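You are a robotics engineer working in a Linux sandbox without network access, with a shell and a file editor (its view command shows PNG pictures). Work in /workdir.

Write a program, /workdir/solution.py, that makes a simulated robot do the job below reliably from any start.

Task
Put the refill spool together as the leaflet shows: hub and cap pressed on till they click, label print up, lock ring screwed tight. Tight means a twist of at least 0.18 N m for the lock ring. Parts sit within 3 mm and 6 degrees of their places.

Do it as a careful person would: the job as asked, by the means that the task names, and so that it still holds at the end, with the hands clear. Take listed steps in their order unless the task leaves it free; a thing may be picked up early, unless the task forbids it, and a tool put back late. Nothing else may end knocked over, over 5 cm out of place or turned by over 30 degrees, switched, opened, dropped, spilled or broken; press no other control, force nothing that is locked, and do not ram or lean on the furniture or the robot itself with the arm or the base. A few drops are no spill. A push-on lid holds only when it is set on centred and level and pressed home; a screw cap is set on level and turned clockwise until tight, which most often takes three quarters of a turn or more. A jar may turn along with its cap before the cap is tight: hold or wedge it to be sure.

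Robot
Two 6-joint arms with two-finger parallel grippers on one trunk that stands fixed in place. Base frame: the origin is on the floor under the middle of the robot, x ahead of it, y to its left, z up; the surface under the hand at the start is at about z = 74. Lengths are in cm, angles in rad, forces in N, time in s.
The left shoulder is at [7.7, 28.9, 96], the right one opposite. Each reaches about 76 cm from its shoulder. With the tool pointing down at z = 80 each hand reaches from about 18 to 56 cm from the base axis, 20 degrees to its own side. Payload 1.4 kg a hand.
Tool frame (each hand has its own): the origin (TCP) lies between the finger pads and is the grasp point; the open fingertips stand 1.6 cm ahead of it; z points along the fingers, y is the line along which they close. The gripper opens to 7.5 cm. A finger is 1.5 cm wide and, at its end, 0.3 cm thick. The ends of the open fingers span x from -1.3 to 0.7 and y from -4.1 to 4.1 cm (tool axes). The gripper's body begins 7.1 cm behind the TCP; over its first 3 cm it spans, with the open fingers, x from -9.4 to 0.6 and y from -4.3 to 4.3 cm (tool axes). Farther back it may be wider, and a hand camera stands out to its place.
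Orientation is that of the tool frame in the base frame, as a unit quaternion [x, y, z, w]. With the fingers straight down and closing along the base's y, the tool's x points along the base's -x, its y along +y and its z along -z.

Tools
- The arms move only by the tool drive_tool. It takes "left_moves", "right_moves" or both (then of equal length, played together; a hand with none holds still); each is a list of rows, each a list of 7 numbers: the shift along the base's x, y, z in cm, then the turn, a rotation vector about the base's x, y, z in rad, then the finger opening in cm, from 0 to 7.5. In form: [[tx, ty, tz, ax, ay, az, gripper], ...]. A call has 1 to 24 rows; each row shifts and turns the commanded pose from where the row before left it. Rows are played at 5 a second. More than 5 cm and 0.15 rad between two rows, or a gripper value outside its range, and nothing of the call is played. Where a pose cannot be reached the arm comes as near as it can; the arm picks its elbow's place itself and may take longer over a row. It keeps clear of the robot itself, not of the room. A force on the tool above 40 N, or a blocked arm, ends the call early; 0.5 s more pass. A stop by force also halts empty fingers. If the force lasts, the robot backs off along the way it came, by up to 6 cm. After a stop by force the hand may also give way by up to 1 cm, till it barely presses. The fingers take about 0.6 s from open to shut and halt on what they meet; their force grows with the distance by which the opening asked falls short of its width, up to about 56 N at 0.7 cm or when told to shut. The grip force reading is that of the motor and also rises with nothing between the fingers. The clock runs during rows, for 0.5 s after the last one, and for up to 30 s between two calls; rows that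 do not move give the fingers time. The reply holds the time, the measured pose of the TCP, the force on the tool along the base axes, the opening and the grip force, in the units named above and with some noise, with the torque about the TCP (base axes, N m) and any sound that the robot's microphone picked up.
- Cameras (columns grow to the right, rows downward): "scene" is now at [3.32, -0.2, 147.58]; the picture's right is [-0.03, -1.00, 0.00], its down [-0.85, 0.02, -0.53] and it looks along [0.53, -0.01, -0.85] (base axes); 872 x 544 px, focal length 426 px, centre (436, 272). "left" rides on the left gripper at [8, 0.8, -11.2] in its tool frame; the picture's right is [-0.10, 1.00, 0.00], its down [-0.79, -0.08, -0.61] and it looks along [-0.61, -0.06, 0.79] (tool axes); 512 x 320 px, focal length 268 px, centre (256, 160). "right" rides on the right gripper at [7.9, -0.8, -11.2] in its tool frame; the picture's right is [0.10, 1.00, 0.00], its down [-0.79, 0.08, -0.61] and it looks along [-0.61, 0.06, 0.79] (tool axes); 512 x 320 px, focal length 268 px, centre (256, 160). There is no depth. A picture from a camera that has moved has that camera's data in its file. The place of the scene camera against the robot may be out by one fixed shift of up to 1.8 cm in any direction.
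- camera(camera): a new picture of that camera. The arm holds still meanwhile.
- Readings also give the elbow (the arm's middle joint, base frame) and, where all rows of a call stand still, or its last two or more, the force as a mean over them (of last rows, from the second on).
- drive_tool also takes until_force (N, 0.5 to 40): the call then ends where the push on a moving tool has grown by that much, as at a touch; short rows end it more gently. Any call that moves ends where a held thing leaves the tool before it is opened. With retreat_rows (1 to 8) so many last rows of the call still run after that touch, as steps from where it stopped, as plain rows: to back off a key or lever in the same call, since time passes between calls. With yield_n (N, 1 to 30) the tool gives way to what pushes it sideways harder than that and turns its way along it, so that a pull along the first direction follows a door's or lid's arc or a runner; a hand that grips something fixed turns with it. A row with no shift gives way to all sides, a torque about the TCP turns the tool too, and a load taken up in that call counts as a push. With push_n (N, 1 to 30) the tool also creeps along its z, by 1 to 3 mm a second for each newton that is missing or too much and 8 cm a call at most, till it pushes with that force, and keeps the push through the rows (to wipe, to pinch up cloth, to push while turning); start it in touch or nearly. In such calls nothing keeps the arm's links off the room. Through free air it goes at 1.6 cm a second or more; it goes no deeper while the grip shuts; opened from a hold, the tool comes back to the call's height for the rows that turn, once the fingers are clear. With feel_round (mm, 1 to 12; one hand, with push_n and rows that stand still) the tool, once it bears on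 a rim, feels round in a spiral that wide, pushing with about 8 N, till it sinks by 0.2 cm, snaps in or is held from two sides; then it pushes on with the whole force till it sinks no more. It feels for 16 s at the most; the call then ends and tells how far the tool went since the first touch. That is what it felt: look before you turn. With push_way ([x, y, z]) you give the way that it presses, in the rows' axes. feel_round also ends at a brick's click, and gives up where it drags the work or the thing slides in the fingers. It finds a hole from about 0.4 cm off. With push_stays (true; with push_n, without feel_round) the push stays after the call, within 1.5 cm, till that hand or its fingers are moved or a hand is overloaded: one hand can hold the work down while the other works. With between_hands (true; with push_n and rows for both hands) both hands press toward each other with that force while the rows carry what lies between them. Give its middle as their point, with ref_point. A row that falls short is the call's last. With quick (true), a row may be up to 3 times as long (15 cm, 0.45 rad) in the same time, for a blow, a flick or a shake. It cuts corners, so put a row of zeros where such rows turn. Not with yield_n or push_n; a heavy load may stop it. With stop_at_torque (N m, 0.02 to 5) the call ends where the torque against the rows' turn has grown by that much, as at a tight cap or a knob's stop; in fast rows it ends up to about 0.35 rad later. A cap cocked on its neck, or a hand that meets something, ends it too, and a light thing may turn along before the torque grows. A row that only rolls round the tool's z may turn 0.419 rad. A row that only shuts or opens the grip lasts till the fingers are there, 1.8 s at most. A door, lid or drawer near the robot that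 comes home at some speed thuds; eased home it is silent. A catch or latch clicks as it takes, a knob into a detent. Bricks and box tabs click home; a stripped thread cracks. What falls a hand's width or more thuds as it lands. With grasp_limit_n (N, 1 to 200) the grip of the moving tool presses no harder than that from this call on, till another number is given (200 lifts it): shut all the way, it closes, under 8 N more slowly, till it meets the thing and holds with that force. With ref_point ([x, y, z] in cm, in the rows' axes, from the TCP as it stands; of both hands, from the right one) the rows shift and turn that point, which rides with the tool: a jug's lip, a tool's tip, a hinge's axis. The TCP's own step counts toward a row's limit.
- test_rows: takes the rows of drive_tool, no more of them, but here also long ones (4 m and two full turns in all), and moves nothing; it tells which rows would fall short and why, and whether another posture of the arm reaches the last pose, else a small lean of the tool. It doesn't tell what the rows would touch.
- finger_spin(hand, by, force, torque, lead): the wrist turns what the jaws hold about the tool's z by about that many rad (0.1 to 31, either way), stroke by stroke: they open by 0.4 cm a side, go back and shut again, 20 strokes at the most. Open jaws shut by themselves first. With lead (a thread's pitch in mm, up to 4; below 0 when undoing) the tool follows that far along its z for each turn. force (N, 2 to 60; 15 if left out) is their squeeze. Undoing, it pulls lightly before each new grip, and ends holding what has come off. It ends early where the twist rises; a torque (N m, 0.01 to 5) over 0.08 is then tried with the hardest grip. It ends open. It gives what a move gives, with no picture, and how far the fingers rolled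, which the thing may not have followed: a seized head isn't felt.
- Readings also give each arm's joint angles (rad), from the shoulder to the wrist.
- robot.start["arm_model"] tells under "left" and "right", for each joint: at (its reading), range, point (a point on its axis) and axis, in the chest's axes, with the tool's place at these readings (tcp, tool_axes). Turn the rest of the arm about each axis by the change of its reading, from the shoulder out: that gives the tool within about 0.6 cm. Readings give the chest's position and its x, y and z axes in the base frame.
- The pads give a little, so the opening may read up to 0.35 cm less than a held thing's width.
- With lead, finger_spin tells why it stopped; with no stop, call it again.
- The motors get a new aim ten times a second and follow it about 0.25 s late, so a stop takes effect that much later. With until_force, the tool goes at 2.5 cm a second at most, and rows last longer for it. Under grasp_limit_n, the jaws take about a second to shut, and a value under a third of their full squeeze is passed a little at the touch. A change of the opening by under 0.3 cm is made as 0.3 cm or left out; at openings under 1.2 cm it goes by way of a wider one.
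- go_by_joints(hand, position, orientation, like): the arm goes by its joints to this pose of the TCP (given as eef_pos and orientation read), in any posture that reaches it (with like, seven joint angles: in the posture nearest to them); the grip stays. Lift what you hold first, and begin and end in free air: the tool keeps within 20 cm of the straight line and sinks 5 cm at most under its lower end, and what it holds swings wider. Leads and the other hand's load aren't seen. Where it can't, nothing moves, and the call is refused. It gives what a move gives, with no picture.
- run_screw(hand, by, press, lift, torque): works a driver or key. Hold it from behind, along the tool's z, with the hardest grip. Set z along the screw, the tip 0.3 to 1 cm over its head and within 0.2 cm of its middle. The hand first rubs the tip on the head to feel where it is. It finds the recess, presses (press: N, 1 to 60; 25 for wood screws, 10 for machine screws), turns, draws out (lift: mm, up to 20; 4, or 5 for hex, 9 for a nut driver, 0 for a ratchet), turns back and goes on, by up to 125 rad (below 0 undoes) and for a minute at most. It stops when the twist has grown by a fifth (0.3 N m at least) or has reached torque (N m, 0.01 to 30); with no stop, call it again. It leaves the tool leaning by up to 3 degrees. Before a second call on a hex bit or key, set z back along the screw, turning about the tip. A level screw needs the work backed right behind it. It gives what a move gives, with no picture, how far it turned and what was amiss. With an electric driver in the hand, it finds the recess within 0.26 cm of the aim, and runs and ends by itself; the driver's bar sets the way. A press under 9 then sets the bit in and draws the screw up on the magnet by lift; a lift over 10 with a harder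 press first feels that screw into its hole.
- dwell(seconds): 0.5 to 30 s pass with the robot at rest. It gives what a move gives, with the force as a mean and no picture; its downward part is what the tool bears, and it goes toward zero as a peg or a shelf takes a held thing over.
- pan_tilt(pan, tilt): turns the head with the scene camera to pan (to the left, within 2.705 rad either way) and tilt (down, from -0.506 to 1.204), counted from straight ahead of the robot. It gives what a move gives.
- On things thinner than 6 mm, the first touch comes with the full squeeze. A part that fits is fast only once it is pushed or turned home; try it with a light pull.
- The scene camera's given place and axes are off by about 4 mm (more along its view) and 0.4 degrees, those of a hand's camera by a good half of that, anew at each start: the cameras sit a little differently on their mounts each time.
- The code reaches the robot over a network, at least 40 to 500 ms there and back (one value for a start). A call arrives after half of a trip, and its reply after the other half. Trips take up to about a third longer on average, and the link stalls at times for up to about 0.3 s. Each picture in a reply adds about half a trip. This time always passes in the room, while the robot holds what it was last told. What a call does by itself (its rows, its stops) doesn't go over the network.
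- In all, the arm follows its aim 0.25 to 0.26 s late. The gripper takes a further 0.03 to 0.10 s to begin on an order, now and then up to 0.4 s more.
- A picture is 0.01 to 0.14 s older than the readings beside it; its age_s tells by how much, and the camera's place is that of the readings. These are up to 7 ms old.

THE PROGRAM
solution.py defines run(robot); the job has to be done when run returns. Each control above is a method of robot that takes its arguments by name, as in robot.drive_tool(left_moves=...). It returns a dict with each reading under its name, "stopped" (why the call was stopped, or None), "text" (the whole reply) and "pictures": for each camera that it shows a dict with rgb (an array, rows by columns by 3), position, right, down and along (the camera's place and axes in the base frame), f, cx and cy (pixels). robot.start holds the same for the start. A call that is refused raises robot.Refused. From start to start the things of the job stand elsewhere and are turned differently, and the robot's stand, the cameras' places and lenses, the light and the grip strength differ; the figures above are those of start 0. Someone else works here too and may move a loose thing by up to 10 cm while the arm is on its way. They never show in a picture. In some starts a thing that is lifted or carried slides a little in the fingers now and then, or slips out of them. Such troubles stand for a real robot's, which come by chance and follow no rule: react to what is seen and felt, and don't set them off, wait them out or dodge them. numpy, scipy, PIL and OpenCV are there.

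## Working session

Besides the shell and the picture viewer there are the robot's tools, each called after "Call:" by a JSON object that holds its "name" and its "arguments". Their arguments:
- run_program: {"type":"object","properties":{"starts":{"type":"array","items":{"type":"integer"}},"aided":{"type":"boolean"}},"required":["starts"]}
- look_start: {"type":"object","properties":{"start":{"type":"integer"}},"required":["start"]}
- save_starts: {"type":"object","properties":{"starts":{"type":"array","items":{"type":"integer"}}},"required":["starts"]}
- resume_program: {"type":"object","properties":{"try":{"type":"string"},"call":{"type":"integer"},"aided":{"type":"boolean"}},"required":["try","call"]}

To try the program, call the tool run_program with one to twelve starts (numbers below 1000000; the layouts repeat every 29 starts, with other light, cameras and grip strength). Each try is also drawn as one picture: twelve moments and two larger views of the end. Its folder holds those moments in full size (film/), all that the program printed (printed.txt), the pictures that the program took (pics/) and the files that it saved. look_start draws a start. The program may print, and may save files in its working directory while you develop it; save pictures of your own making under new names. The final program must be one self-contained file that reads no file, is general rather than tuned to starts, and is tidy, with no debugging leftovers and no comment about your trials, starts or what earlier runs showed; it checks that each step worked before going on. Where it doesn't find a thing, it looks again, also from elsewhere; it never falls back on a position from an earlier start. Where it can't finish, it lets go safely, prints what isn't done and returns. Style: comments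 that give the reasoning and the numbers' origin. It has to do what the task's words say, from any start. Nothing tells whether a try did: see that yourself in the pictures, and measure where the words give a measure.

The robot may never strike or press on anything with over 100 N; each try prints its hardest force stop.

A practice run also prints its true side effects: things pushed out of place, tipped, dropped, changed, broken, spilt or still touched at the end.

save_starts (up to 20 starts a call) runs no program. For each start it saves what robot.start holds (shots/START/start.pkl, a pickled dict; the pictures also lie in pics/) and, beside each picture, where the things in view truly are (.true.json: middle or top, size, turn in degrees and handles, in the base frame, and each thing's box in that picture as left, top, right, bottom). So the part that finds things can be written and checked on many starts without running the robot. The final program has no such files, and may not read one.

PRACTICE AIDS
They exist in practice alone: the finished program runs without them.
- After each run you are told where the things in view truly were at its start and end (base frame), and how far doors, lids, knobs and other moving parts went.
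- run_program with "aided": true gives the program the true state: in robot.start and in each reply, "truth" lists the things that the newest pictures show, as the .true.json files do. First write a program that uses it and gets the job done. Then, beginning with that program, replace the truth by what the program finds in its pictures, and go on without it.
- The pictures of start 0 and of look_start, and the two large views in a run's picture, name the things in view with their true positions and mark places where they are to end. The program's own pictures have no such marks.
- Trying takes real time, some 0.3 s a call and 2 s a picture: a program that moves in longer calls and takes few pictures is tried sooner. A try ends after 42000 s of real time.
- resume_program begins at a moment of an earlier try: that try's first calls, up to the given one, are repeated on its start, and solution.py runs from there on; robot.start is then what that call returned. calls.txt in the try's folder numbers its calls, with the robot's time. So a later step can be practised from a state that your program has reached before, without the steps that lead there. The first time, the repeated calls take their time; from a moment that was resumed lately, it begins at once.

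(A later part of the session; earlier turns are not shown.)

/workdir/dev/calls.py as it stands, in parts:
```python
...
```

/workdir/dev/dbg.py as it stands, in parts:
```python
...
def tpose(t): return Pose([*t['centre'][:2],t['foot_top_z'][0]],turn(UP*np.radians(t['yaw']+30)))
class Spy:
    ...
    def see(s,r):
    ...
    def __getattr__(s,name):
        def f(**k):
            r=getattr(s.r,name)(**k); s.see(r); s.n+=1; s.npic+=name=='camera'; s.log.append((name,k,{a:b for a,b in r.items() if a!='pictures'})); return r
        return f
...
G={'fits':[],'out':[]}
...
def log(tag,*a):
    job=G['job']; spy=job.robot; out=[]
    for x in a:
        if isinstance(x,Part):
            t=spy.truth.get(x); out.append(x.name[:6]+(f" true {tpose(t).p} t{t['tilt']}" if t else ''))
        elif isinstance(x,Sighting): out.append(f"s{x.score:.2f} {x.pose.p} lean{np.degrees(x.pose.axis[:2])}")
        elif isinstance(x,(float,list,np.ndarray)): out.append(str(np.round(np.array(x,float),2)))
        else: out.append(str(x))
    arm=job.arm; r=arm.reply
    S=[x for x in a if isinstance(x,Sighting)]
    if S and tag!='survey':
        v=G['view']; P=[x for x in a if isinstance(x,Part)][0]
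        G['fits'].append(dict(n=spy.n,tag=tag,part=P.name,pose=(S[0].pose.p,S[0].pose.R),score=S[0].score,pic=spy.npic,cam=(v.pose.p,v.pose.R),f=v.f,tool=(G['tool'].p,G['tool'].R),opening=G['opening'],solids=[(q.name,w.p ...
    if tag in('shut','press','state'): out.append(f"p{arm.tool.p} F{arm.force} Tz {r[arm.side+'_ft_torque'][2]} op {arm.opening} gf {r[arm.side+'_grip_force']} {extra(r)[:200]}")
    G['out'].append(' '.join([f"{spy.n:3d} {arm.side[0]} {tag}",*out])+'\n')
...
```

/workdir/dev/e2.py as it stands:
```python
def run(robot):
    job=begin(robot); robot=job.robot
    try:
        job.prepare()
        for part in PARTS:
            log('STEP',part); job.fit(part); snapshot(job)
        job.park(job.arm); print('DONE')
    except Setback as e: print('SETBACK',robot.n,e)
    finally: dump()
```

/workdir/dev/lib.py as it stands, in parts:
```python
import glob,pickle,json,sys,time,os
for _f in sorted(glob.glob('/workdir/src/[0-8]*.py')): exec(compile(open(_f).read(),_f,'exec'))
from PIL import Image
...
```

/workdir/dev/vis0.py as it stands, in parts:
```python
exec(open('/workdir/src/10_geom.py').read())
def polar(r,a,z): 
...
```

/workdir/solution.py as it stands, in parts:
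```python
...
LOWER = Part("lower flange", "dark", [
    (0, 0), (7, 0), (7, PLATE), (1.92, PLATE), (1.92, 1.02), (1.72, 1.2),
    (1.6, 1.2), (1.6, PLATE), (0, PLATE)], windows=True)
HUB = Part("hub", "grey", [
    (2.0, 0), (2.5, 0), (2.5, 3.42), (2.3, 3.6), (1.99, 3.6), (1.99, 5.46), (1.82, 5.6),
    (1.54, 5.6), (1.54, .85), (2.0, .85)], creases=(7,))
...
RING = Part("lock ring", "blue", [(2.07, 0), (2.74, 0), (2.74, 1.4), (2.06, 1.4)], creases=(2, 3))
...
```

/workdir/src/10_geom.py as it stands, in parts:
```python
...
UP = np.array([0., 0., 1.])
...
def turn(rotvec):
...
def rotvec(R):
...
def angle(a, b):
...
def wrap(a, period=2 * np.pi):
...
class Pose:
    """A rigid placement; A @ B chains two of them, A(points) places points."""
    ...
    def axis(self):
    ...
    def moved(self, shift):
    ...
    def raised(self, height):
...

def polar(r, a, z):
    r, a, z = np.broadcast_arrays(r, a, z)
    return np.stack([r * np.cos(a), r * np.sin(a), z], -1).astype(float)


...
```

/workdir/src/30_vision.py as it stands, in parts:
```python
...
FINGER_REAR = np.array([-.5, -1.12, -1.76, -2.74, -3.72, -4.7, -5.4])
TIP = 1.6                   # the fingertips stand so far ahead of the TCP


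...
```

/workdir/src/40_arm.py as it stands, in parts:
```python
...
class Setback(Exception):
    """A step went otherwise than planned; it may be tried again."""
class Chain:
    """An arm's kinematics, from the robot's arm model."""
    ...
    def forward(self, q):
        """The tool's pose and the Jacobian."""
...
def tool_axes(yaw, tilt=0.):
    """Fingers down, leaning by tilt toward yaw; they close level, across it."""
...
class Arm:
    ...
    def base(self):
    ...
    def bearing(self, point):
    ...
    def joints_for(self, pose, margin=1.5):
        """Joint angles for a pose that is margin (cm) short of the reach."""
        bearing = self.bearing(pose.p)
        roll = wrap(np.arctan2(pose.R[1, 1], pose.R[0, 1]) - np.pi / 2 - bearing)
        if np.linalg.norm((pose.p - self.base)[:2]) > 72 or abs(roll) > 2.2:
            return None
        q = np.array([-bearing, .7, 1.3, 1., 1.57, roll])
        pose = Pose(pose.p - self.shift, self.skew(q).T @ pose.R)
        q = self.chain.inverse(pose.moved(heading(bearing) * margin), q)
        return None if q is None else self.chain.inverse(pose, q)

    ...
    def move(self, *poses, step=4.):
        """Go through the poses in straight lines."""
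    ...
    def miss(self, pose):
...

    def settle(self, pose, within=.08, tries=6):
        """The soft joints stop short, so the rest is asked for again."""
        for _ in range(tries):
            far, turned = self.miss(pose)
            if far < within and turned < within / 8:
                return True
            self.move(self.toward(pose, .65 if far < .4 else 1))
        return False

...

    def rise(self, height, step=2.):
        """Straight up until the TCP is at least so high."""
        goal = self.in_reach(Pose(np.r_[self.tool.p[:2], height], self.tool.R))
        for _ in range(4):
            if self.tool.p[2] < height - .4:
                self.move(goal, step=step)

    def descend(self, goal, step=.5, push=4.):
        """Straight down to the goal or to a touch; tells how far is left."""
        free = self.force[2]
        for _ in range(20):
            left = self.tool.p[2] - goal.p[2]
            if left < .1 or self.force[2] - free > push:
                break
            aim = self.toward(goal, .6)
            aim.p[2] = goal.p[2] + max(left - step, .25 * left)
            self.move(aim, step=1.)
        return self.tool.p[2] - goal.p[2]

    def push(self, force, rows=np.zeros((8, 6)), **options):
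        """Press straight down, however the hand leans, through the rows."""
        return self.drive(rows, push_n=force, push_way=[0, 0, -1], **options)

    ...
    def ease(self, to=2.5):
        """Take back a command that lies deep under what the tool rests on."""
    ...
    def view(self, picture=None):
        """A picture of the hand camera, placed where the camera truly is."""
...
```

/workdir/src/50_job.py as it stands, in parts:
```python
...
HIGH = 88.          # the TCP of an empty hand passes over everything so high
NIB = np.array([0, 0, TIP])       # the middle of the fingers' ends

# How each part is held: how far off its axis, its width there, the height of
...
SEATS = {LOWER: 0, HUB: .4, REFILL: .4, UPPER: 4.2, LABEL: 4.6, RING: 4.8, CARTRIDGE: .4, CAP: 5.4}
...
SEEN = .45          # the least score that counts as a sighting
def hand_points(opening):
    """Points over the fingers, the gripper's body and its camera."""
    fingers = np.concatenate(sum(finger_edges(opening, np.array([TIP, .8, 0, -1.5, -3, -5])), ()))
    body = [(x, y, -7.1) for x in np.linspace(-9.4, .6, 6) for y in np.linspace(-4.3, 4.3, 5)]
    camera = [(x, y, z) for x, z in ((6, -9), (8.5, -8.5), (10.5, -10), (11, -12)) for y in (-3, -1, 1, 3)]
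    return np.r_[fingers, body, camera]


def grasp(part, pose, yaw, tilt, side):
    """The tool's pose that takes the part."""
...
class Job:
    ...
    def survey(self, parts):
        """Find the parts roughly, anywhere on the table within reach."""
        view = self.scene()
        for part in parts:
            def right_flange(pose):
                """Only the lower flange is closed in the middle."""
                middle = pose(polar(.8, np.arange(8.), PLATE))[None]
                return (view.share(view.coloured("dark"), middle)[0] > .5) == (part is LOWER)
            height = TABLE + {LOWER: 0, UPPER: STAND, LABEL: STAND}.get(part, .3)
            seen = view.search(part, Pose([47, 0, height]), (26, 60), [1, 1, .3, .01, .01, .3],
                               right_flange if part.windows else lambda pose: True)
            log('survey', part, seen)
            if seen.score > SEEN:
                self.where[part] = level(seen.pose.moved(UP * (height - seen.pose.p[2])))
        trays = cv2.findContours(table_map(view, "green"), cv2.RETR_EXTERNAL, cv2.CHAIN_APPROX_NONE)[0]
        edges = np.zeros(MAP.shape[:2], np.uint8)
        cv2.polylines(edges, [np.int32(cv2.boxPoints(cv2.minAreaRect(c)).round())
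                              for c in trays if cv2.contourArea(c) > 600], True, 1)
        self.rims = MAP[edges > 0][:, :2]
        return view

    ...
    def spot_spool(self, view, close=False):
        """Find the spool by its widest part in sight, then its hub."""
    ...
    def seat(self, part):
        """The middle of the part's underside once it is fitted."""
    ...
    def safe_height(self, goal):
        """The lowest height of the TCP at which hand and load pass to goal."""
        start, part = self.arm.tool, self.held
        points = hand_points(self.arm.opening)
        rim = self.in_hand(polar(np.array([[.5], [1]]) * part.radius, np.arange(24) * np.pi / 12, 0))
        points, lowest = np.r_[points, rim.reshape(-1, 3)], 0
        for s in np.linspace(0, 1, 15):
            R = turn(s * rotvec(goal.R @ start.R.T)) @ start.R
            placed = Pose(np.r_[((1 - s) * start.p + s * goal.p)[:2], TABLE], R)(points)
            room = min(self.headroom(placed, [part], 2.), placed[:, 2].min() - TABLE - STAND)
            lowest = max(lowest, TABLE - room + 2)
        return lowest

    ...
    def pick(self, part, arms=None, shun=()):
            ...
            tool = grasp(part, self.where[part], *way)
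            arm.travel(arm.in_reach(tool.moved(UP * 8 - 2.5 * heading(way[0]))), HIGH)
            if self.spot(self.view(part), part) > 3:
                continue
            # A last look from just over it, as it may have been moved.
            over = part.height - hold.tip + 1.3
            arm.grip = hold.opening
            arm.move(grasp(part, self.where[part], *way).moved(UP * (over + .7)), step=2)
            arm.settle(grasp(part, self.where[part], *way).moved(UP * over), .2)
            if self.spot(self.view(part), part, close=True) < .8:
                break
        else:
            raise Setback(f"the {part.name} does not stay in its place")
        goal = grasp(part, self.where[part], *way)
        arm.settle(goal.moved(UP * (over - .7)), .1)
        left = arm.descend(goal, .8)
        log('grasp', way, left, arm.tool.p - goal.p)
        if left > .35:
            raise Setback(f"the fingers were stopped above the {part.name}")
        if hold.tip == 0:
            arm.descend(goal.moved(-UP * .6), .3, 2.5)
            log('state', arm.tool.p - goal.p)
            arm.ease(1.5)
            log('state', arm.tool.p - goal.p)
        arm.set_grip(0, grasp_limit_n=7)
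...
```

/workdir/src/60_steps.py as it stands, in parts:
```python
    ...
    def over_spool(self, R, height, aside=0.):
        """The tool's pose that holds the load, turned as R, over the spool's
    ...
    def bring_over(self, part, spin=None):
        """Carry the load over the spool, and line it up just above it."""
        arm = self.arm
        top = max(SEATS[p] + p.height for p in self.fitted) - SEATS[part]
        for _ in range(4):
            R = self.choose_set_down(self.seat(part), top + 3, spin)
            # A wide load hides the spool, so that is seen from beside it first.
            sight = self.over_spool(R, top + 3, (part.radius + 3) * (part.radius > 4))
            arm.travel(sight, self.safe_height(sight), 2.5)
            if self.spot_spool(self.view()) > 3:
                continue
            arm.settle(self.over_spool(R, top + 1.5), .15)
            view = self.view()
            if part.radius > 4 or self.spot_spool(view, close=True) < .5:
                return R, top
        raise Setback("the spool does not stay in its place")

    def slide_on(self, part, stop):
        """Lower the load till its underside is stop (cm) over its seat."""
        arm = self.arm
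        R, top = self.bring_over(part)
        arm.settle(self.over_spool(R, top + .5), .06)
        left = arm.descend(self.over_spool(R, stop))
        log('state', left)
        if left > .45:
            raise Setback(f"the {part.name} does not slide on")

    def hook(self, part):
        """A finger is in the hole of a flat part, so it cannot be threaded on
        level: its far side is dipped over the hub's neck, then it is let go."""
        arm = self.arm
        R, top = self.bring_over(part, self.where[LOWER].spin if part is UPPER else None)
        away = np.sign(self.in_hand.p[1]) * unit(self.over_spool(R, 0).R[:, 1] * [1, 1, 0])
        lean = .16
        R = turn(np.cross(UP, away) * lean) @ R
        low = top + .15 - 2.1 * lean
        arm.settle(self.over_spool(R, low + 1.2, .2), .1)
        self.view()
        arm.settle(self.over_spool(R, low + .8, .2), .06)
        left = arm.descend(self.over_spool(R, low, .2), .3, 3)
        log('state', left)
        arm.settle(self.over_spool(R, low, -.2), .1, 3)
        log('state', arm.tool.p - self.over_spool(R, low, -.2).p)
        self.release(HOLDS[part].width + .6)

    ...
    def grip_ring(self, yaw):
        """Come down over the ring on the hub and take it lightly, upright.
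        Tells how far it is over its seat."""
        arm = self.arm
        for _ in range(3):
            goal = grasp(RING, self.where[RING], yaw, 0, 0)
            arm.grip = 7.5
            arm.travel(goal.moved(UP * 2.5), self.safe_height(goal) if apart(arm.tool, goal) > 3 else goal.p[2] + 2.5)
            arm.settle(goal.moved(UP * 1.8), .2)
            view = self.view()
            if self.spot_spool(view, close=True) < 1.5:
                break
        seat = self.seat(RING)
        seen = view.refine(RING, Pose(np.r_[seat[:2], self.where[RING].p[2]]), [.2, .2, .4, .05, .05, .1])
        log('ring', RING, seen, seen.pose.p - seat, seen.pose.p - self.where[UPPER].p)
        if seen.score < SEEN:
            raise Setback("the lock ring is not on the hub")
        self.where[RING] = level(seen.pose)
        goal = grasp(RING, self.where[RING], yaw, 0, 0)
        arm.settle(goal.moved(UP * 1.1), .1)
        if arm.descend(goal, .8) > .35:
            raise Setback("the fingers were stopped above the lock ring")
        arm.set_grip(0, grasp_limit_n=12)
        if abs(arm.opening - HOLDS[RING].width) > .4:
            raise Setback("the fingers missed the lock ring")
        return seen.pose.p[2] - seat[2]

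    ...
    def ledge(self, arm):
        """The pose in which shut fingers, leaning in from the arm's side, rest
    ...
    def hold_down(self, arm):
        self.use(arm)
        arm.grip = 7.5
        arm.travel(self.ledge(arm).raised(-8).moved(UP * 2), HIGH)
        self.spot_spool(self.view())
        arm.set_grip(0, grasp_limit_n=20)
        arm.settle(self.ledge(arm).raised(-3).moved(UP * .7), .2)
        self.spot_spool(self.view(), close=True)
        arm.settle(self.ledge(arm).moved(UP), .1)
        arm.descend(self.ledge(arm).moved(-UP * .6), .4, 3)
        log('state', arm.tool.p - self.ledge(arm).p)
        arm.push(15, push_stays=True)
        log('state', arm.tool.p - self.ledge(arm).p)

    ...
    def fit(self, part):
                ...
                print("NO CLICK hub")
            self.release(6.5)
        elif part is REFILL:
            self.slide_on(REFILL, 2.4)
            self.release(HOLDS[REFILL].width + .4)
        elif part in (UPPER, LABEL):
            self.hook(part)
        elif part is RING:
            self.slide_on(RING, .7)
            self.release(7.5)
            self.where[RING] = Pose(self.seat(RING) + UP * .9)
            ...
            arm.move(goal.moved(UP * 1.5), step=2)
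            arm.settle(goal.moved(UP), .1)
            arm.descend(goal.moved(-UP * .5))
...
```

```bash
cd /workdir && cat > dev/joints.py <<'EOF'
"""python3 dev/joints.py RUN side a b : joint-level command minus reading"""
exec(open('/workdir/dev/lib.py').read())
def series(run,side):
    d=glob.glob(f'/workdir/runs/{run}*')[0]; L=pickle.load(open(d+'/log.pkl','rb'))
    st=pickle.load(open(sorted(glob.glob(d+'/snap*.pkl'))[0],'rb'))['start']
    ch=Chain(st['arm_model'][side],Pose(st['chest position'],np.transpose(st['chest axes'])))
    rd=lambda r:Pose(r[side+'_eef_pos'],Rotation.from_quat(r[side+'_orientation']).as_matrix())
    cmd=rd(st); out=[]
    for i,(n,k,r) in enumerate(L,1):
        if n!='drive_tool' or side+'_moves' not in k: continue
        for row in k[side+'_moves']: cmd=Pose(cmd.p+row[:3],turn(row[3:6])@cmd.R)
        if 'push_n' in k or r['stopped']: break
        q=np.array(r[side+'_joint angles'])[ch.used]; m=rd(r); T,J=ch.forward(q)
        e=np.linalg.solve(J,np.r_[cmd.p-m.p,rotvec(cmd.R@m.R.T)])
        out.append((i,q,e,m.p,len(k[side+'_moves'])))
    return out
if __name__=='__main__':
    S=series(sys.argv[1],sys.argv[2]); last=None
    for i,q,e,p,n in S:
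        if int(sys.argv[3])<=i<=int(sys.argv[4]) and last is not None: print(i,n,'went',np.round((q-last)*1000).astype(int),'err',np.round(e*1000).astype(int),p)
        last=q
EOF
python3 dev/joints.py 024_start0 left 66 104; python3 dev/joints.py 024_start1 left 86 98
```

```text
Traceback (most recent call last):
  File "/workdir/dev/joints.py", line 2, in <module>
    exec(open('/workdir/dev/lib.py').read())
    ~~~~^^^^^^^^^^^^^^^^^^^^^^^^^^^^^^^^^^^^
  File "<string>", line 2, in <module>
  File "/workdir/src/60_steps.py", line 4
    def over_spool(self, R, height, aside=0.):
IndentationError: unexpected indent
Traceback (most recent call last):
  File "/workdir/dev/joints.py", line 2, in <module>
    exec(open('/workdir/dev/lib.py').read())
    ~~~~^^^^^^^^^^^^^^^^^^^^^^^^^^^^^^^^^^^^
  File "<string>", line 2, in <module>
  File "/workdir/src/60_steps.py", line 4
    def over_spool(self, R, height, aside=0.):
IndentationError: unexpected indent
```

```bash
cd /workdir && python3 - <<'EOF'
s=open('dev/lib.py').read()
s=s.replace("""for _f in sorted(glob.glob('/workdir/src/[0-8]*.py')): exec(compile(open(_f).read(),_f,'exec'))""","""exec(compile(''.join(open(_f).read() for _f in sorted(glob.glob('/workdir/src/[0-8]*.py'))),'src','exec'))""")
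open('dev/lib.py','w').write(s)
EOF
python3 dev/joints.py 024_start0 left 66 104; python3 dev/joints.py 024_start1 left 86 98
```

```text
66 5 went [ -2 -61 -33 104   0  -2] err [  2 -16 -11   7   1   1] [32.67 -0.27 79.37]
67 5 went [   0 -106 -199  304    0   -1] err [  1 -12 -14   7   0   0] [32.79 -0.42 88.58]
68 11 went [-896 -203  297  -86  -28  -56] err [ -2  18 -16   8  -8  -3] [41.43 31.31 89.27]
69 3 went [  13   16   79 -122   32    2] err [ 2 14  9 -9  2  3] [41.8  31.44 86.67]
71 3 went [-16 157 -81 -42   2 -11] err [ -3  23 -22   1   5  -9] [43.65 32.22 82.75]
72 2 went [ -2   2  -7 -17   0  -5] err [ -5 -10  -5  -2   4 -10] [44.33 32.34 82.78]
73 1 went [-2 -4  2  0  0 -2] err [ -5 -18   7  -8   4  -9] [44.33 32.41 82.88]
74 1 went [ 0 -7  5  0  0  0] err [ -3 -19  10  -9   6  -7] [44.23 32.44 82.96]
76 2 went [ -3   2  27 -42   1  -2] err [-4  9 -5  4  6 -9] [44.25 32.6  82.23]
77 2 went [-2  2  0  4  2 -3] err [ -4  14 -14  12   5  -6] [44.19 32.67 82.21]
78 2 went [  0  14  -2 -11   0  -4] err [-3 18 -5 -3  5 -1] [44.32 32.73 81.73]
79 2 went [ -2  15   3 -23   2   2] err [-2 18  1 -1  2  0] [44.5  32.78 81.02]
80 1 went [  0  11  18 -21  -2   0] err [-1 21 -3  0  3  0] [44.26 32.72 80.24]
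81 2 went [  0  17   8 -24   0   0] err [ 0 19 -2  0  2  4] [44.2  32.76 79.38]
82 2 went [  2  18   7 -17   0   2] err [ 0 19 -1 -5  1  3] [44.09 32.69 78.56]
83 2 went [  0  16   2 -18   0   0] err [ 0 18  2 -8 -1  4] [44.19 32.69 77.93]
84 1 went [ 0  5  0 -3  0  0] err [  0  13   7 -14  -2   4] [44.14 32.68 77.71]
85 2 went [ 2  0  5 -6 -2  3] err [ 0 11  4 -9  0  2] [44.11 32.62 77.58]
86 2 went [-2  0  0  0  0  0] err [ 0 12  3 -9  0  2] [44.1  32.63 77.58]
87 4 went [  0 -37 -24  70   0   0] err [  0 -14 -15   9  -1   0] [43.91 32.61 79.58]
88 1 went [ -2  -7 -11   9   0   0] err [  1 -19 -10   7   1   0] [44.21 32.66 80.03]
90 2 went [  4 -31 -36  64   0   0] err [ -2 -18  -7   6  -1  -1] [44.43 32.59 82.11]
91 17 went [ 930   45 -108   39   48   35] err [  3  17 -20  14   9  -3] [32.89 -0.41 82.76]
92 2 went [-15  51 -35  21 -55 -12] err [ -4  14 -17  12  -3 -11] [32.73 -0.53 81.56]
94 2 went [ 13  14  29 -56   2  12] err [ 4 14  4 -4 -8  3] [32.31 -1.04 80.29]
95 1 went [ 4  0 11 -7 -3  4] err [  2  17  -7   5 -11   2] [32.05 -1.01 80.04]
97 2 went [  2  57 -39  10  -6   5] err [  5  18 -18  10  -5   3] [31.99 -1.25 78.63]
98 1 went [ 1  4 -5  2  0  2] err [  5  15 -16   9  -5   5] [32.02 -1.38 78.59]
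99 1 went [ 4  0 -2  0  0  0] err [  3  14 -17   9  -6   3] [31.93 -1.46 78.62]
100 1 went [0 0 0 0 0 0] err [  3  12 -17   9  -6   3] [31.95 -1.46 78.61]
101 1 went [-2  1 -7  2  0  0] err [  3  11 -13   9  -7   4] [32.07 -1.55 78.7 ]
102 1 went [0 0 0 0 0 0] err [  2  10 -10  10  -7   4] [32.07 -1.55 78.7 ]
103 2 went [ 0  4  0 -9  0  0] err [ 2 12  2 -4 -8  4] [32.19 -1.71 78.51]
104 1 went [ 2  2  2 -5  0  0] err [  1  20   9 -10  -8   3] [32.2  -1.76 78.44]
86 17 went [ 981 -353  561 -223  -32  -69] err [ 6  9 -8  5 -3  8] [30.62  4.44 82.24]
87 2 went [ 22  91 -63  50  28  35] err [ 4  9 -9  9  6 10] [29.98  4.34 80.57]
89 2 went [ -3   2  28 -47  -1   3] err [ 3  1 12 -7  7  3] [30.1   4.29 79.74]
91 2 went [  2  14  10 -29   0  -3] err [-1  7 15 -9  4 -6] [30.2   4.17 78.94]
92 1 went [ -2   0  12 -11  -2  -6] err [-2  7  7 -4  2 -7] [30.07  4.41 78.69]
93 1 went [0 0 0 4 0 0] err [-4  7  4 -4  1 -9] [30.02  4.43 78.7 ]
94 1 went [ 2  1  0 -2  0 -1] err [ -5   6   1  -2   2 -10] [30.02  4.39 78.65]
95 1 went [-4  0 -1  2  0 -2] err [-5  4 -1 -3  1 -9] [30.07  4.49 78.64]
96 1 went [ 0  2 -6  0  0  0] err [-5  2  1 -1  1 -9] [30.21  4.32 78.7 ]
97 2 went [  0   4   0 -14   0  -2] err [ -6   9  10 -10   0  -7] [30.42  4.14 78.52]
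98 2 went [ 0  0  0 -4  0  2] err [ -5  18  18 -19  -2  -7] [30.45  4.15 78.49]
```

```bash
cd /workdir && cat > /tmp/t.py <<'EOF'
exec(open('/workdir/dev/lib.py').read())
st=pickle.load(open('shots/4/start.pkl','rb'))
class R: start=st
for side in('left','right'):
    a=Arm(R,side); p=np.array([32,4.6,83.])
    for d in np.arange(-2.1,2.2,.35):
        pose=Pose(p,tool_axes(a.bearing(p)+d)); q=a.joints_for(pose)
        print(side,round(d,2),round(wrap(np.arctan2(pose.R[1, 1], pose.R[0, 1]) - np.pi / 2 - a.bearing(p)),2),None if q is None else q.round(2))
EOF
python3 /tmp/t.py; python3 dev/calls.py 024_start4 355 360
```

```text
left -2.1 -2.1 None
left -1.75 -1.75 [ 0.89  0.47  1.86  0.81  1.57 -1.63]
left -1.4 -1.4 [ 0.89  0.52  1.78  0.84  1.57 -1.28]
left -1.05 -1.05 [ 0.87  0.57  1.71  0.87  1.57 -0.95]
left -0.7 -0.7 [ 0.85  0.6   1.65  0.89  1.57 -0.63]
left -0.35 -0.35 [ 0.81  0.63  1.61  0.91  1.57 -0.31]
left 0.0 0.0 [ 0.77  0.64  1.59  0.91  1.57 -0.  ]
left 0.35 0.35 [0.74 0.63 1.61 0.91 1.57 0.31]
left 0.7 0.7 [0.7  0.6  1.65 0.89 1.57 0.63]
left 1.05 1.05 [0.68 0.57 1.71 0.87 1.57 0.95]
left 1.4 1.4 [0.66 0.52 1.78 0.84 1.57 1.28]
left 1.75 1.75 [0.65 0.47 1.86 0.81 1.57 1.63]
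left 2.1 2.1 None
right -2.1 -2.1 None
right -1.75 -1.75 [0.82 0.71 1.47 0.96 1.57 1.65]
right -1.4 -1.4 [0.83 0.77 1.37 1.01 1.57 1.3 ]
right -1.05 -1.05 [0.84 0.82 1.26 1.05 1.57 0.97]
right -0.7 -0.7 [0.87 0.87 1.18 1.09 1.57 0.64]
right -0.35 -0.35 [0.89 0.91 1.12 1.12 1.57 0.32]
right 0.0 0.0 [0.93 0.92 1.09 1.13 1.57 0.  ]
right 0.35 0.35 [ 0.96  0.91  1.12  1.12  1.57 -0.32]
right 0.7 0.7 [ 0.99  0.87  1.18  1.09  1.57 -0.64]
right 1.05 1.05 [ 1.01  0.82  1.27  1.05  1.57 -0.97]
right 1.4 1.4 None
right 1.75 1.75 None
right 2.1 2.1 None
355 r 1 [-0.09 -0.09 -0.5 ] [-0.2  0.1 -0. ] 7.5 -> [32.53, 4.09, 82.81] [-1.3, 0.5, 0.5] 7.44  
356 r 1 [-0.04  0.03 -0.14] [-0.   0.1 -0. ] 7.5 -> [32.51, 4.09, 82.71] [0.5, 0.7, 1.0] 7.44  
357 r 2 [0. 0. 0.] [0. 0. 0.] 0.0 grasp_limit_n=12 -> [32.57, 4.01, 82.48] [-0.9, -0.5, 0.4] 5.38  
358 r 23 [0. 0. 0.] [   0.9   -5.1 -166.1] 0.0 push_n=8 stop_at_torque=0.1 -> [32.3, 4.29, 81.87] [0.9, -0.4, 9.8] 5.38  
359 r 3 [0.  0.  1.4] [0. 0. 0.] 0.0 -> [32.28, 4.29, 81.94] [-0.2, -1.9, 3.4] 5.38  
360 r 3 [0.   0.   0.49] [0. 0. 0.] 0.0 -> [32.33, 4.26, 82.0] [-0.7, -0.9, 2.1] 5.38  
```

```bash
cd /workdir && cat > dev/rel.py <<'EOF'
"""python3 dev/rel.py RUN : ring turn against the hub, hub against the flange"""
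import pickle,sys,glob
for d in sorted(glob.glob(f'/workdir/runs/{sys.argv[1]}*')):
    L=pickle.load(open(d+'/log.pkl','rb')); last=None; out=[]
    for i,(n,k,r) in enumerate(L,1):
        T={t['name']:t for t in r.get('truth') or []}
        if all(x in T for x in('lock ring','refill hub','lower flange')) and T['lock ring']['centre'][2]>79 and T['lock ring']['centre'][2]<80.8:
            rel=T['lock ring']['yaw']-T['refill hub']['yaw']; hub=T['refill hub']['yaw']
            if last is not None and abs((last[0]-rel+180)%360-180)>=1: out.append(f"{i}:{(last[0]-rel+20)%360-20:.0f}/{(last[1]-hub+20)%360-20:.0f}@{T['lock ring']['centre'][2]-T['refill hub']['centre'][2]-2.3:.1f}")
            if last is None or abs((last[0]-rel+180)%360-180)>=1: last=rel,hub
    print(d[-12:],*out)
EOF
python3 dev/rel.py 024_start[45]; python3 dev/rel.py 019
```

```text
s/024_start4 357:1/0@0.9 358:130/35@0.8 359:-1/1@0.8 361:1/-1@0.8 383:130/35@0.7 384:-1/1@0.7 403:128/37@0.6 424:130/35@0.5 425:1/0@0.5 448:130/35@0.4 450:1/0@0.4 451:-1/1@0.4 470:129/36@0.3 494:122/44@0.1 495:-1/1@0.2 497:1/0@0.2 516:130/35@-0.0 539:-1/1@0.1 540:1/0@0.1
s/024_start5 351:164/0@0.8 372:165/1@0.6 398:165/1@0.5 419:167/0@0.3 437:165/0@0.2 459:163/1@0.1 479:95/-2@-0.0 501:1/0@-0.0
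s/019_start2 20:170/2@0.8 40:168/3@0.6 60:170/1@0.5 62:1/0@0.5 79:166/3@0.3 81:1/0@0.3 100:171/0@0.2 102:1/0@0.2 120:169/1@0.1 122:1/0@0.1 139:61/109@-0.0 141:1/0@-0.0 156:1/169@-0.0 157:-1/1@-0.0 173:1/0@-0.0 176:-1/174@-0.0 196:1/174@-0.0
```

```bash
cd /workdir && python3 - <<'EOF'
import pickle,glob
for d in ('runs/024_start4','runs/024_start5'):
    L=pickle.load(open(d+'/log.pkl','rb')); last=None; out=[]
    for i,(n,k,r) in enumerate(L,1):
        T={t['name']:t for t in r.get('truth') or []}
        if r.get('heard'): out.append(f"{i}:{r['heard']}")
        if 'refill hub' in T and 'lower flange' in T and 90<i:
            v=((T['refill hub']['yaw']-T['lower flange']['yaw'])%360,T['refill hub']['centre'][2],T['lower flange']['centre'][2])
            if last is None or abs(v[0]-last[0])>2 or v[1:]!=last[1:]: out.append(f"{i}:{v}"); last=v
    print(*out[-40:])
EOF
```

```text
91:(276.0, 79.4, 74.6) 92:(276.0, 80.8, 74.6) 93:(234.0, 81.5, 74.6) 94:(234.0, 80.1, 74.6) 96:(234.0, 79.1, 74.6) 97:(234.0, 78.5, 74.6) 98:(234.0, 78.7, 74.6) 99:(234.0, 79.1, 74.6) 100:(234.0, 79.2, 74.6) 102:(234.0, 78.5, 74.6) 103:(234.0, 78.1, 74.6) 104:(234.0, 78.0, 74.6) 106:(234.0, 78.1, 74.6) 108:(234.0, 78.0, 74.6) 109:(234.0, 77.5, 74.6) 110:(234.0, 77.3, 74.6) 113:snap 113:(233.0, 77.2, 74.6) 337:pop 337:(233.0, 77.3, 74.6) 341:(233.0, 77.4, 74.6) 342:(233.0, 77.3, 74.6) 358:(198.0, 77.3, 74.6) 383:(163.0, 77.3, 74.6) 403:(125.0, 77.3, 74.6) 424:(90.0, 77.3, 74.6) 448:(55.0, 77.3, 74.6) 470:(18.0, 77.3, 74.6) 494:(334.0, 77.3, 74.6) 516:(298.0, 77.3, 74.6) 518:(298.0, 77.4, 74.6) 519:(298.0, 77.3, 74.6)
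91:(213.0, 78.1, 74.6) 94:(213.0, 77.7, 74.6) 95:(213.0, 77.4, 74.6) 97:(213.0, 77.3, 74.6) 99:snap 99:(214.0, 77.2, 74.6) 325:pop 334:snap
```

```bash
cd /workdir && python3 dev/calls.py 024_start4 328 346; python3 dev/calls.py 024_start5 316 340; grep -l pop runs/*/debug.txt; python3 - <<'EOF'
import pickle,glob
for d in sorted(glob.glob('/workdir/runs/01[0-3]*')):
    L=pickle.load(open(d+'/log.pkl','rb')); print(d[-12:],[(i,r['heard']) for i,(n,k,r) in enumerate(L,1) if r.get('heard')])
EOF
```

```text
328 camera
329 r 2 [-0.01 -0.1  -1.09] [-0.1 -0.1 -0.1] 0.0 -> [32.31, 4.45, 82.92] [0.8, 1.8, -0.7] 5.36  
330 r 1 [ 0.11  0.11 -0.01] [ 0.1 -0.2  0. ] 0.0 -> [32.33, 4.41, 82.88] [-0.7, -2.2, -0.1] 5.36  
331 r 2 [0.12 0.16 0.04] [ 0.2 -0.3  0. ] 0.0 -> [32.45, 4.73, 83.0] [-1.6, -2.9, -0.3] 5.36  
332 r 1 [ 0.02 -0.07 -0.06] [-0.2 -0.  -0. ] 0.0 -> [32.47, 4.75, 83.16] [-3.3, -2.5, -0.6] 5.36  
333 r 1 [ 0.01 -0.09 -0.16] [-0.2 -0.  -0. ] 0.0 -> [32.69, 4.78, 83.31] [0.1, 1.9, -0.4] 5.36  
334 r 1 [-0.2  -0.16 -0.4 ] [-0.5  0.5  0. ] 0.0 -> [32.58, 4.77, 83.14] [-0.4, -1.6, 0.8] 5.36  
335 r 1 [-0.06 -0.09 -0.5 ] [-0.1  0.3 -0.1] 0.0 -> [32.59, 4.72, 82.83] [0.1, 0.0, 0.4] 5.36  
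336 r 1 [-0.06 -0.06 -0.5 ] [-0.2  0.2  0. ] 0.0 -> [32.59, 4.64, 82.4] [0.0, 0.7, 0.3] 5.36  
337 r 1 [-0.06 -0.01 -0.37] [-0.1  0.1  0. ] 0.0 -> [32.5, 4.61, 82.25] [1.3, 3.0, 3.3] 5.36  pop
338 r 1 [-0.01  0.   -0.26] [-0.   0.1  0. ] 0.0 -> [32.5, 4.59, 82.21] [-0.1, -0.1, 3.8] 5.36  
339 r 1 [-0.01  0.02 -0.23] [-0.  0.  0.] 0.0 -> [32.45, 4.64, 82.2] [0.0, -0.8, 5.6] 5.36  
340 r 3 [0.  0.  0.8] [0. 0. 0.] 0.0 -> [32.44, 4.59, 82.26] [-1.0, -0.9, 2.8] 5.36  
341 r 3 [0.  0.  0.4] [0. 0. 0.] 0.0 -> [32.39, 4.58, 82.34] [-1.9, -2.5, -0.5] 5.36  
342 r 2 [0. 0. 0.] [0. 0. 0.] 7.5 -> [32.39, 4.6, 82.34] [-0.8, -1.4, 0.1] 7.44  
343 r 5 [0.26 0.35 4.83] [ 1.3 -0.9  0. ] 7.5 -> [32.41, 4.58, 85.99] [0.7, -0.1, -1.3] 7.44  
344 r 9 [-0.19 -0.15 -1.24] [ 1.2  1.7 54.5] 7.5 -> [32.52, 4.46, 85.19] [2.4, 3.6, 0.8] 7.44  
345 r 2 [-0.07 -0.13 -0.15] [-0.4 -1.1  0.2] 7.5 -> [32.24, 4.38, 84.99] [1.8, 2.4, 0.7] 7.44  
346 r 2 [-0.02 -0.23 -1.72] [-1.7  0.7 -0.3] 7.5 -> [32.23, 4.36, 84.35] [-1.8, -2.1, -0.6] 7.44  
316 r 2 [0.14 0.13 0.17] [ 0.3 -0.1 -0.1] 0.0 -> [30.42, 7.14, 84.42] [-0.3, -0.3, -0.4] 5.34  
317 camera
318 r 2 [-0.13 -0.1  -0.87] [ 0.7 -0.1 -0. ] 0.0 -> [30.48, 7.16, 83.53] [2.3, 2.5, 0.1] 5.34  
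319 r 1 [-0.05 -0.03 -0.09] [0.2 0.2 0. ] 0.0 -> [30.29, 7.1, 83.16] [2.4, 5.3, -1.2] 5.34  
320 r 2 [0.09 0.03 0.18] [-0.1 -0.2 -0.2] 0.0 -> [30.28, 7.01, 83.11] [-0.2, 1.1, -0.5] 5.34  
321 r 1 [0.08 0.06 0.18] [ 0.1 -0.2 -0.2] 0.0 -> [30.28, 7.01, 83.24] [-0.5, -0.4, -0.7] 5.34  
322 r 1 [0.08 0.06 0.1 ] [ 0.1 -0.2 -0.1] 0.0 -> [30.34, 7.08, 83.43] [-2.7, -1.8, -1.1] 5.34  
323 r 1 [ 0.04  0.02 -0.02] [-0.  -0.2 -0.1] 0.0 -> [30.46, 7.22, 83.57] [0.7, 0.3, -0.4] 5.34  
324 r 2 [-0.09 -0.15 -0.64] [-0.2  0.2 -0.1] 0.0 -> [30.51, 7.31, 83.33] [0.7, 1.8, 0.8] 5.34  
325 r 1 [-0.07 -0.12 -0.5 ] [-0.2  0.2 -0.1] 0.0 -> [30.29, 6.93, 82.65] [0.5, 2.3, 2.1] 5.34  pop
326 r 1 [ 0.07  0.11 -0.19] [ 0.1 -0.1  0. ] 0.0 -> [30.28, 6.92, 82.64] [-0.5, 1.9, 0.6] 5.34  
327 r 1 [ 0.07  0.11 -0.19] [ 0.1 -0.1  0. ] 0.0 -> [30.24, 6.94, 82.6] [-2.2, -2.5, 0.8] 5.34  
328 r 1 [ 0.1   0.1  -0.16] [ 0.1 -0.1 -0.1] 0.0 -> [30.29, 6.91, 82.6] [-1.7, -3.0, -1.5] 5.34  
329 r 1 [ 0.07  0.12 -0.16] [ 0.2 -0.1  0. ] 0.0 -> [30.31, 6.95, 82.61] [-0.7, -1.7, -1.3] 5.34  
330 r 1 [ 0.05  0.09 -0.16] [ 0.2 -0.1  0. ] 0.0 -> [30.29, 7.03, 82.6] [-1.1, -1.0, 0.7] 5.34  
331 r 1 [ 0.07  0.05 -0.16] [ 0.2 -0.1 -0.1] 0.0 -> [30.32, 6.99, 82.59] [-1.5, -3.2, 0.8] 5.34  
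332 r 1 [ 0.05  0.07 -0.15] [ 0.2 -0.1 -0.1] 0.0 -> [30.36, 7.01, 82.58] [0.2, 1.2, 4.7] 5.34  
333 r 3 [0.   0.   0.67] [0. 0. 0.] 0.0 -> [30.37, 6.99, 82.6] [-1.8, -0.4, 1.1] 5.34  
334 r 2 [0. 0. 0.] [0. 0. 0.] 7.5 -> [30.75, 7.57, 82.53] [-0.3, 0.6, 0.1] 7.5  snap
335 r 5 [0.23 0.36 4.82] [ 1.3 -0.8  0. ] 7.5 -> [31.1, 7.96, 86.32] [2.0, 3.5, -0.1] 7.5  
336 r 9 [-0.87 -1.07 -1.42] [-2.4  0.5 50.3] 7.5 -> [30.61, 6.76, 85.42] [1.9, 3.7, -0.1] 7.5  
337 r 2 [-0.2   0.08 -0.22] [-0.4 -0.9  0.4] 7.5 -> [30.14, 6.74, 85.22] [0.4, -0.1, 0.0] 7.5  
338 r 2 [ 0.13 -0.02 -1.42] [-1.1  0.2 -0.4] 7.5 -> [30.23, 6.88, 84.89] [-1.5, -3.3, 0.1] 7.5  
339 r 1 [ 0.12 -0.01 -0.41] [-0.1 -0.  -0.4] 7.5 -> [30.28, 6.9, 84.49] [-1.9, -2.5, 0.0] 7.5  
340 camera
s/010_start0 [(93, 'snap'), (291, 'snap')]
s/010_start3 [(74, 'snap')]
s/011_start3 [(98, 'snap')]
s/012_start2 [(98, 'snap')]
s/012_start3 []
s/013_start2 [(107, 'snap')]
s/013_start3 []
```

```bash
cd /workdir
python3 - <<'EOF'
s=open('src/30_vision.py').read()
s=s.replace("""TIP = 1.6                   # the fingertips stand so far ahead of the TCP
""","""NIB = np.array([0, 0, 1.6])         # the middle between the fingers' ends
""")
open('src/30_vision.py','w').write(s)
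s=open('src/50_job.py').read()
s=s.replace("""NIB = np.array([0, 0, TIP])       # the middle of the fingers' ends
""","").replace("np.array([TIP, .8,","np.array([NIB[2], .8,")
s=s.replace("""            arm.settle(grasp(part, self.where[part], *way).moved(UP * over), .2)
""","""            arm.settle(grasp(part, self.where[part], *way).moved(UP * over))
""")
s=s.replace("""        arm.settle(goal.moved(UP * (over - .7)), .1)
        left = arm.descend(goal, .8)
""","""        arm.line_up(goal.moved(UP * (over - .8)), .15)
        left = arm.descend(goal, .7)
""")
s=s.replace("""        rim = self.in_hand(polar(np.array([[.5], [1]]) * part.radius, np.arange(24) * np.pi / 12, 0))
        points, lowest = np.r_[points, rim.reshape(-1, 3)], 0
""","""        if part:
            rim = polar(np.array([[.5], [1]]) * part.radius, np.arange(24) * np.pi / 12, 0)
            points = np.r_[points, self.in_hand(rim.reshape(-1, 3))]
        lowest = 0
""")
s=s.replace("""        if seen.score > SEEN:
            self.in_hand = arm.tool.inv @ seen.pose
""","""        if seen.score > SEEN:
            # Sightings are averaged, unless the part has slid in the fingers.
            now = arm.tool.inv @ seen.pose
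            slid = np.linalg.norm(now.p - self.in_hand.p) > .4 or angle(now.axis, self.in_hand.axis) > .05
            self.in_hand = now if slid else between(self.in_hand, now, .6)
""")
open('src/50_job.py','w').write(s)

s=open('src/10_geom.py').read()
s=s.replace("""def polar(r, a, z):""","""def between(a, b, share):
    return Pose(a.p + share * (b.p - a.p), turn(share * rotvec(b.R @ a.R.T)) @ a.R)


def polar(r, a, z):""")
open('src/10_geom.py','w').write(s)

s=open('src/40_arm.py').read()
s=s.replace("""        q = np.array([-bearing, .7, 1.3, 1., 1.57, roll])
""","""        mirror = np.sign(self.base[1])      # the two arms count their turns oppositely
        q = np.array([-mirror * bearing, .7, 1.3, 1., 1.57, mirror * roll])
""")
a=s.index("    def settle(self"); b=s.index("    def rise(self")
s=s[:a]+'''    def settle(self, pose):
        """The soft joints stop short, so the rest is asked for again. Sticking
        joints overshoot a small step, hence only a share of that."""
        for _ in range(5):
            far, turned = self.miss(pose)
            if far < .3 and turned < .025:
                break
            self.move(between(self.tool, pose, .7 if far < .6 else 1))

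'''+s[b:]
a=s.index("    def descend(self"); b=s.index("    def push(self")
s=s[:a]+'''    def nudge(self, goal, drop, point):
        """A small step down that steers a point of the tool frame toward the
        vertical it has at the goal. The elbow moves in jumps of 3 mm at the
        hand, so it rests, and the wrist makes up for it by a slight lean."""
        tool = self.tool
        J = self.chain.forward(self.q)[1][:, [0, 1, 3, 4, 5]]
        effect = np.r_[J[:3] + np.cross(J[3:].T, tool.R @ point).T, 4 * J[3:]]
        wanted = np.r_[.7 * (goal(point) - tool(point))[:2], -drop, 2 * rotvec(goal.R @ tool.R.T)]
        step = J @ np.linalg.lstsq(effect, wanted, rcond=None)[0]
        self.move(Pose(tool.p + step[:3], turn(step[3:]) @ tool.R), step=1.)

    def line_up(self, goal, within=.1, point=NIB):
        """Down through free air till the point is on its place at the goal."""
        if np.linalg.norm((goal(point) - self.tool(point))[:2]) > .45:
            self.settle(Pose(np.r_[goal.p[:2], max(self.tool.p[2], goal.p[2])], goal.R))
        for _ in range(10):
            gap = goal(point) - self.tool(point)
            if np.linalg.norm(gap[:2]) < within and gap[2] > -.2:
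                break
            self.nudge(goal, np.clip(-gap[2], 0, .4), point)

    def descend(self, goal, step=.5, push=4., point=NIB):
        """Straight down to the goal or to a touch; tells how far is left."""
        free = min(self.force[2], 1)
        for _ in range(20):
            left = (self.tool(point) - goal(point))[2]
            if left < .15 or self.force[2] - free > push:
                break
            self.nudge(goal, left / np.ceil(left / step), point)
        return left

'''+s[b:]
open('src/40_arm.py','w').write(s)

s=open('src/60_steps.py').read()
s=s.replace("arm.settle(self.over_spool(R, top + 1.5), .15)","arm.settle(self.over_spool(R, top + 1.5))")
a=s.index("    def slide_on(self"); b=s.index("    def hook(self")
s=s[:a]+'''    def slide_on(self, part, stop):
        """Lower the load till its underside is stop (cm) over its seat."""
        arm = self.arm
        R, top = self.bring_over(part)
        # The chamfers catch about 2.5 mm. After a miss it looks again, and
        # then tries round about, in case the camera errs.
        for aside in [(0, 0), (0, 0), (.2, 0), (-.1, .17), (-.1, -.17)]:
            point, aside = self.in_hand.p, np.r_[aside, 0]
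            arm.line_up(self.over_spool(R, top + .45).moved(aside), point=point)
            log('aim', part)
            left = arm.descend(self.over_spool(R, stop).moved(aside), point=point)
            log('state', left)
            if left < .45:
                return
            arm.ease()
            arm.rise(self.over_spool(R, top + 1.5).p[2], 1.)
            self.spot_spool(self.view(), close=True)
        raise Setback(f"the {part.name} does not slide on")

'''+s[b:]
s=s.replace("""        arm.settle(self.over_spool(R, low + 1.2, .2), .1)
        self.view()
        arm.settle(self.over_spool(R, low + .8, .2), .06)
        left = arm.descend(self.over_spool(R, low, .2), .3, 3)
        log('state', left)
        arm.settle(self.over_spool(R, low, -.2), .1, 3)
""","""        arm.settle(self.over_spool(R, low + 1.4, .2))
        self.view()
        point = self.in_hand.p
        arm.line_up(self.over_spool(R, low + .6, .2), point=point)
        log('aim', part)
        left = arm.descend(self.over_spool(R, low, .2), .4, 3, point)
        log('state', left)
        for _ in range(3):
            if (self.over_spool(R, low, -.2)(point) - arm.tool(point)) @ away < -.1:
                arm.nudge(self.over_spool(R, low, -.2), 0, point)
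""")
s=s.replace("arm.settle(goal.moved(UP * 1.8), .2)","arm.settle(goal.moved(UP * 1.9))")
s=s.replace("""        arm.settle(goal.moved(UP * 1.1), .1)
        if arm.descend(goal, .8) > .35:""","""        arm.line_up(goal.moved(UP), .15)
        if arm.descend(goal, .6) > .35:""")
s=s.replace("arm.settle(self.ledge(arm).raised(-3).moved(UP * .7), .2)","arm.settle(self.ledge(arm).raised(-3).moved(UP * .7))")
s=s.replace("""        arm.settle(self.ledge(arm).moved(UP), .1)
""","""        arm.settle(self.ledge(arm).moved(UP * 1.3))
        arm.line_up(self.ledge(arm).moved(UP * .6))
""")
s=s.replace("arm.settle(goal.moved(UP), .1)","arm.line_up(goal.moved(UP * .6), .2)")
s=s.replace("""            self.slide_on(RING, .7)
""","""            self.slide_on(RING, 1.4)
""")
open('src/60_steps.py','w').write(s)

s=open('dev/dbg.py').read()
s=s.replace("""    if tag in('shut',""","""    if tag=='aim':
        P=a[0]; g=HUB if HUB in job.fitted else LOWER; b=(arm.tool@job.in_hand).p-job.seat(P); t=tpose(spy.truth[P]).p-tpose(spy.truth[g]).p-UP*(SEATS[P]-SEATS[g]) if P in spy.truth else b*np.nan
        out=[P.name[:6],f'believed {b} true {t} err {np.linalg.norm((b-t)[:2]):.2f} lean {np.degrees((arm.tool@job.in_hand).axis[:2])} t{spy.truth[P]["tilt"] if P in spy.truth else ""}']
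    if tag in('shut',""")
s=s.replace("""r=getattr(s.r,name)(**k); s.see(r);""","""r=getattr(s.r,name)(**k); s.see(r); G['out']+=[f"{s.n+1} HEARD {r['heard']}\\n"] if r.get('heard') else [];""")
open('dev/dbg.py','w').write(s)
EOF
grep -n "TIP\|toward(" src/*.py; python3 dev/build.py dev/dbg.py dev/e2.py && python3 -m py_compile solution.py
```

```text
(no output)
```

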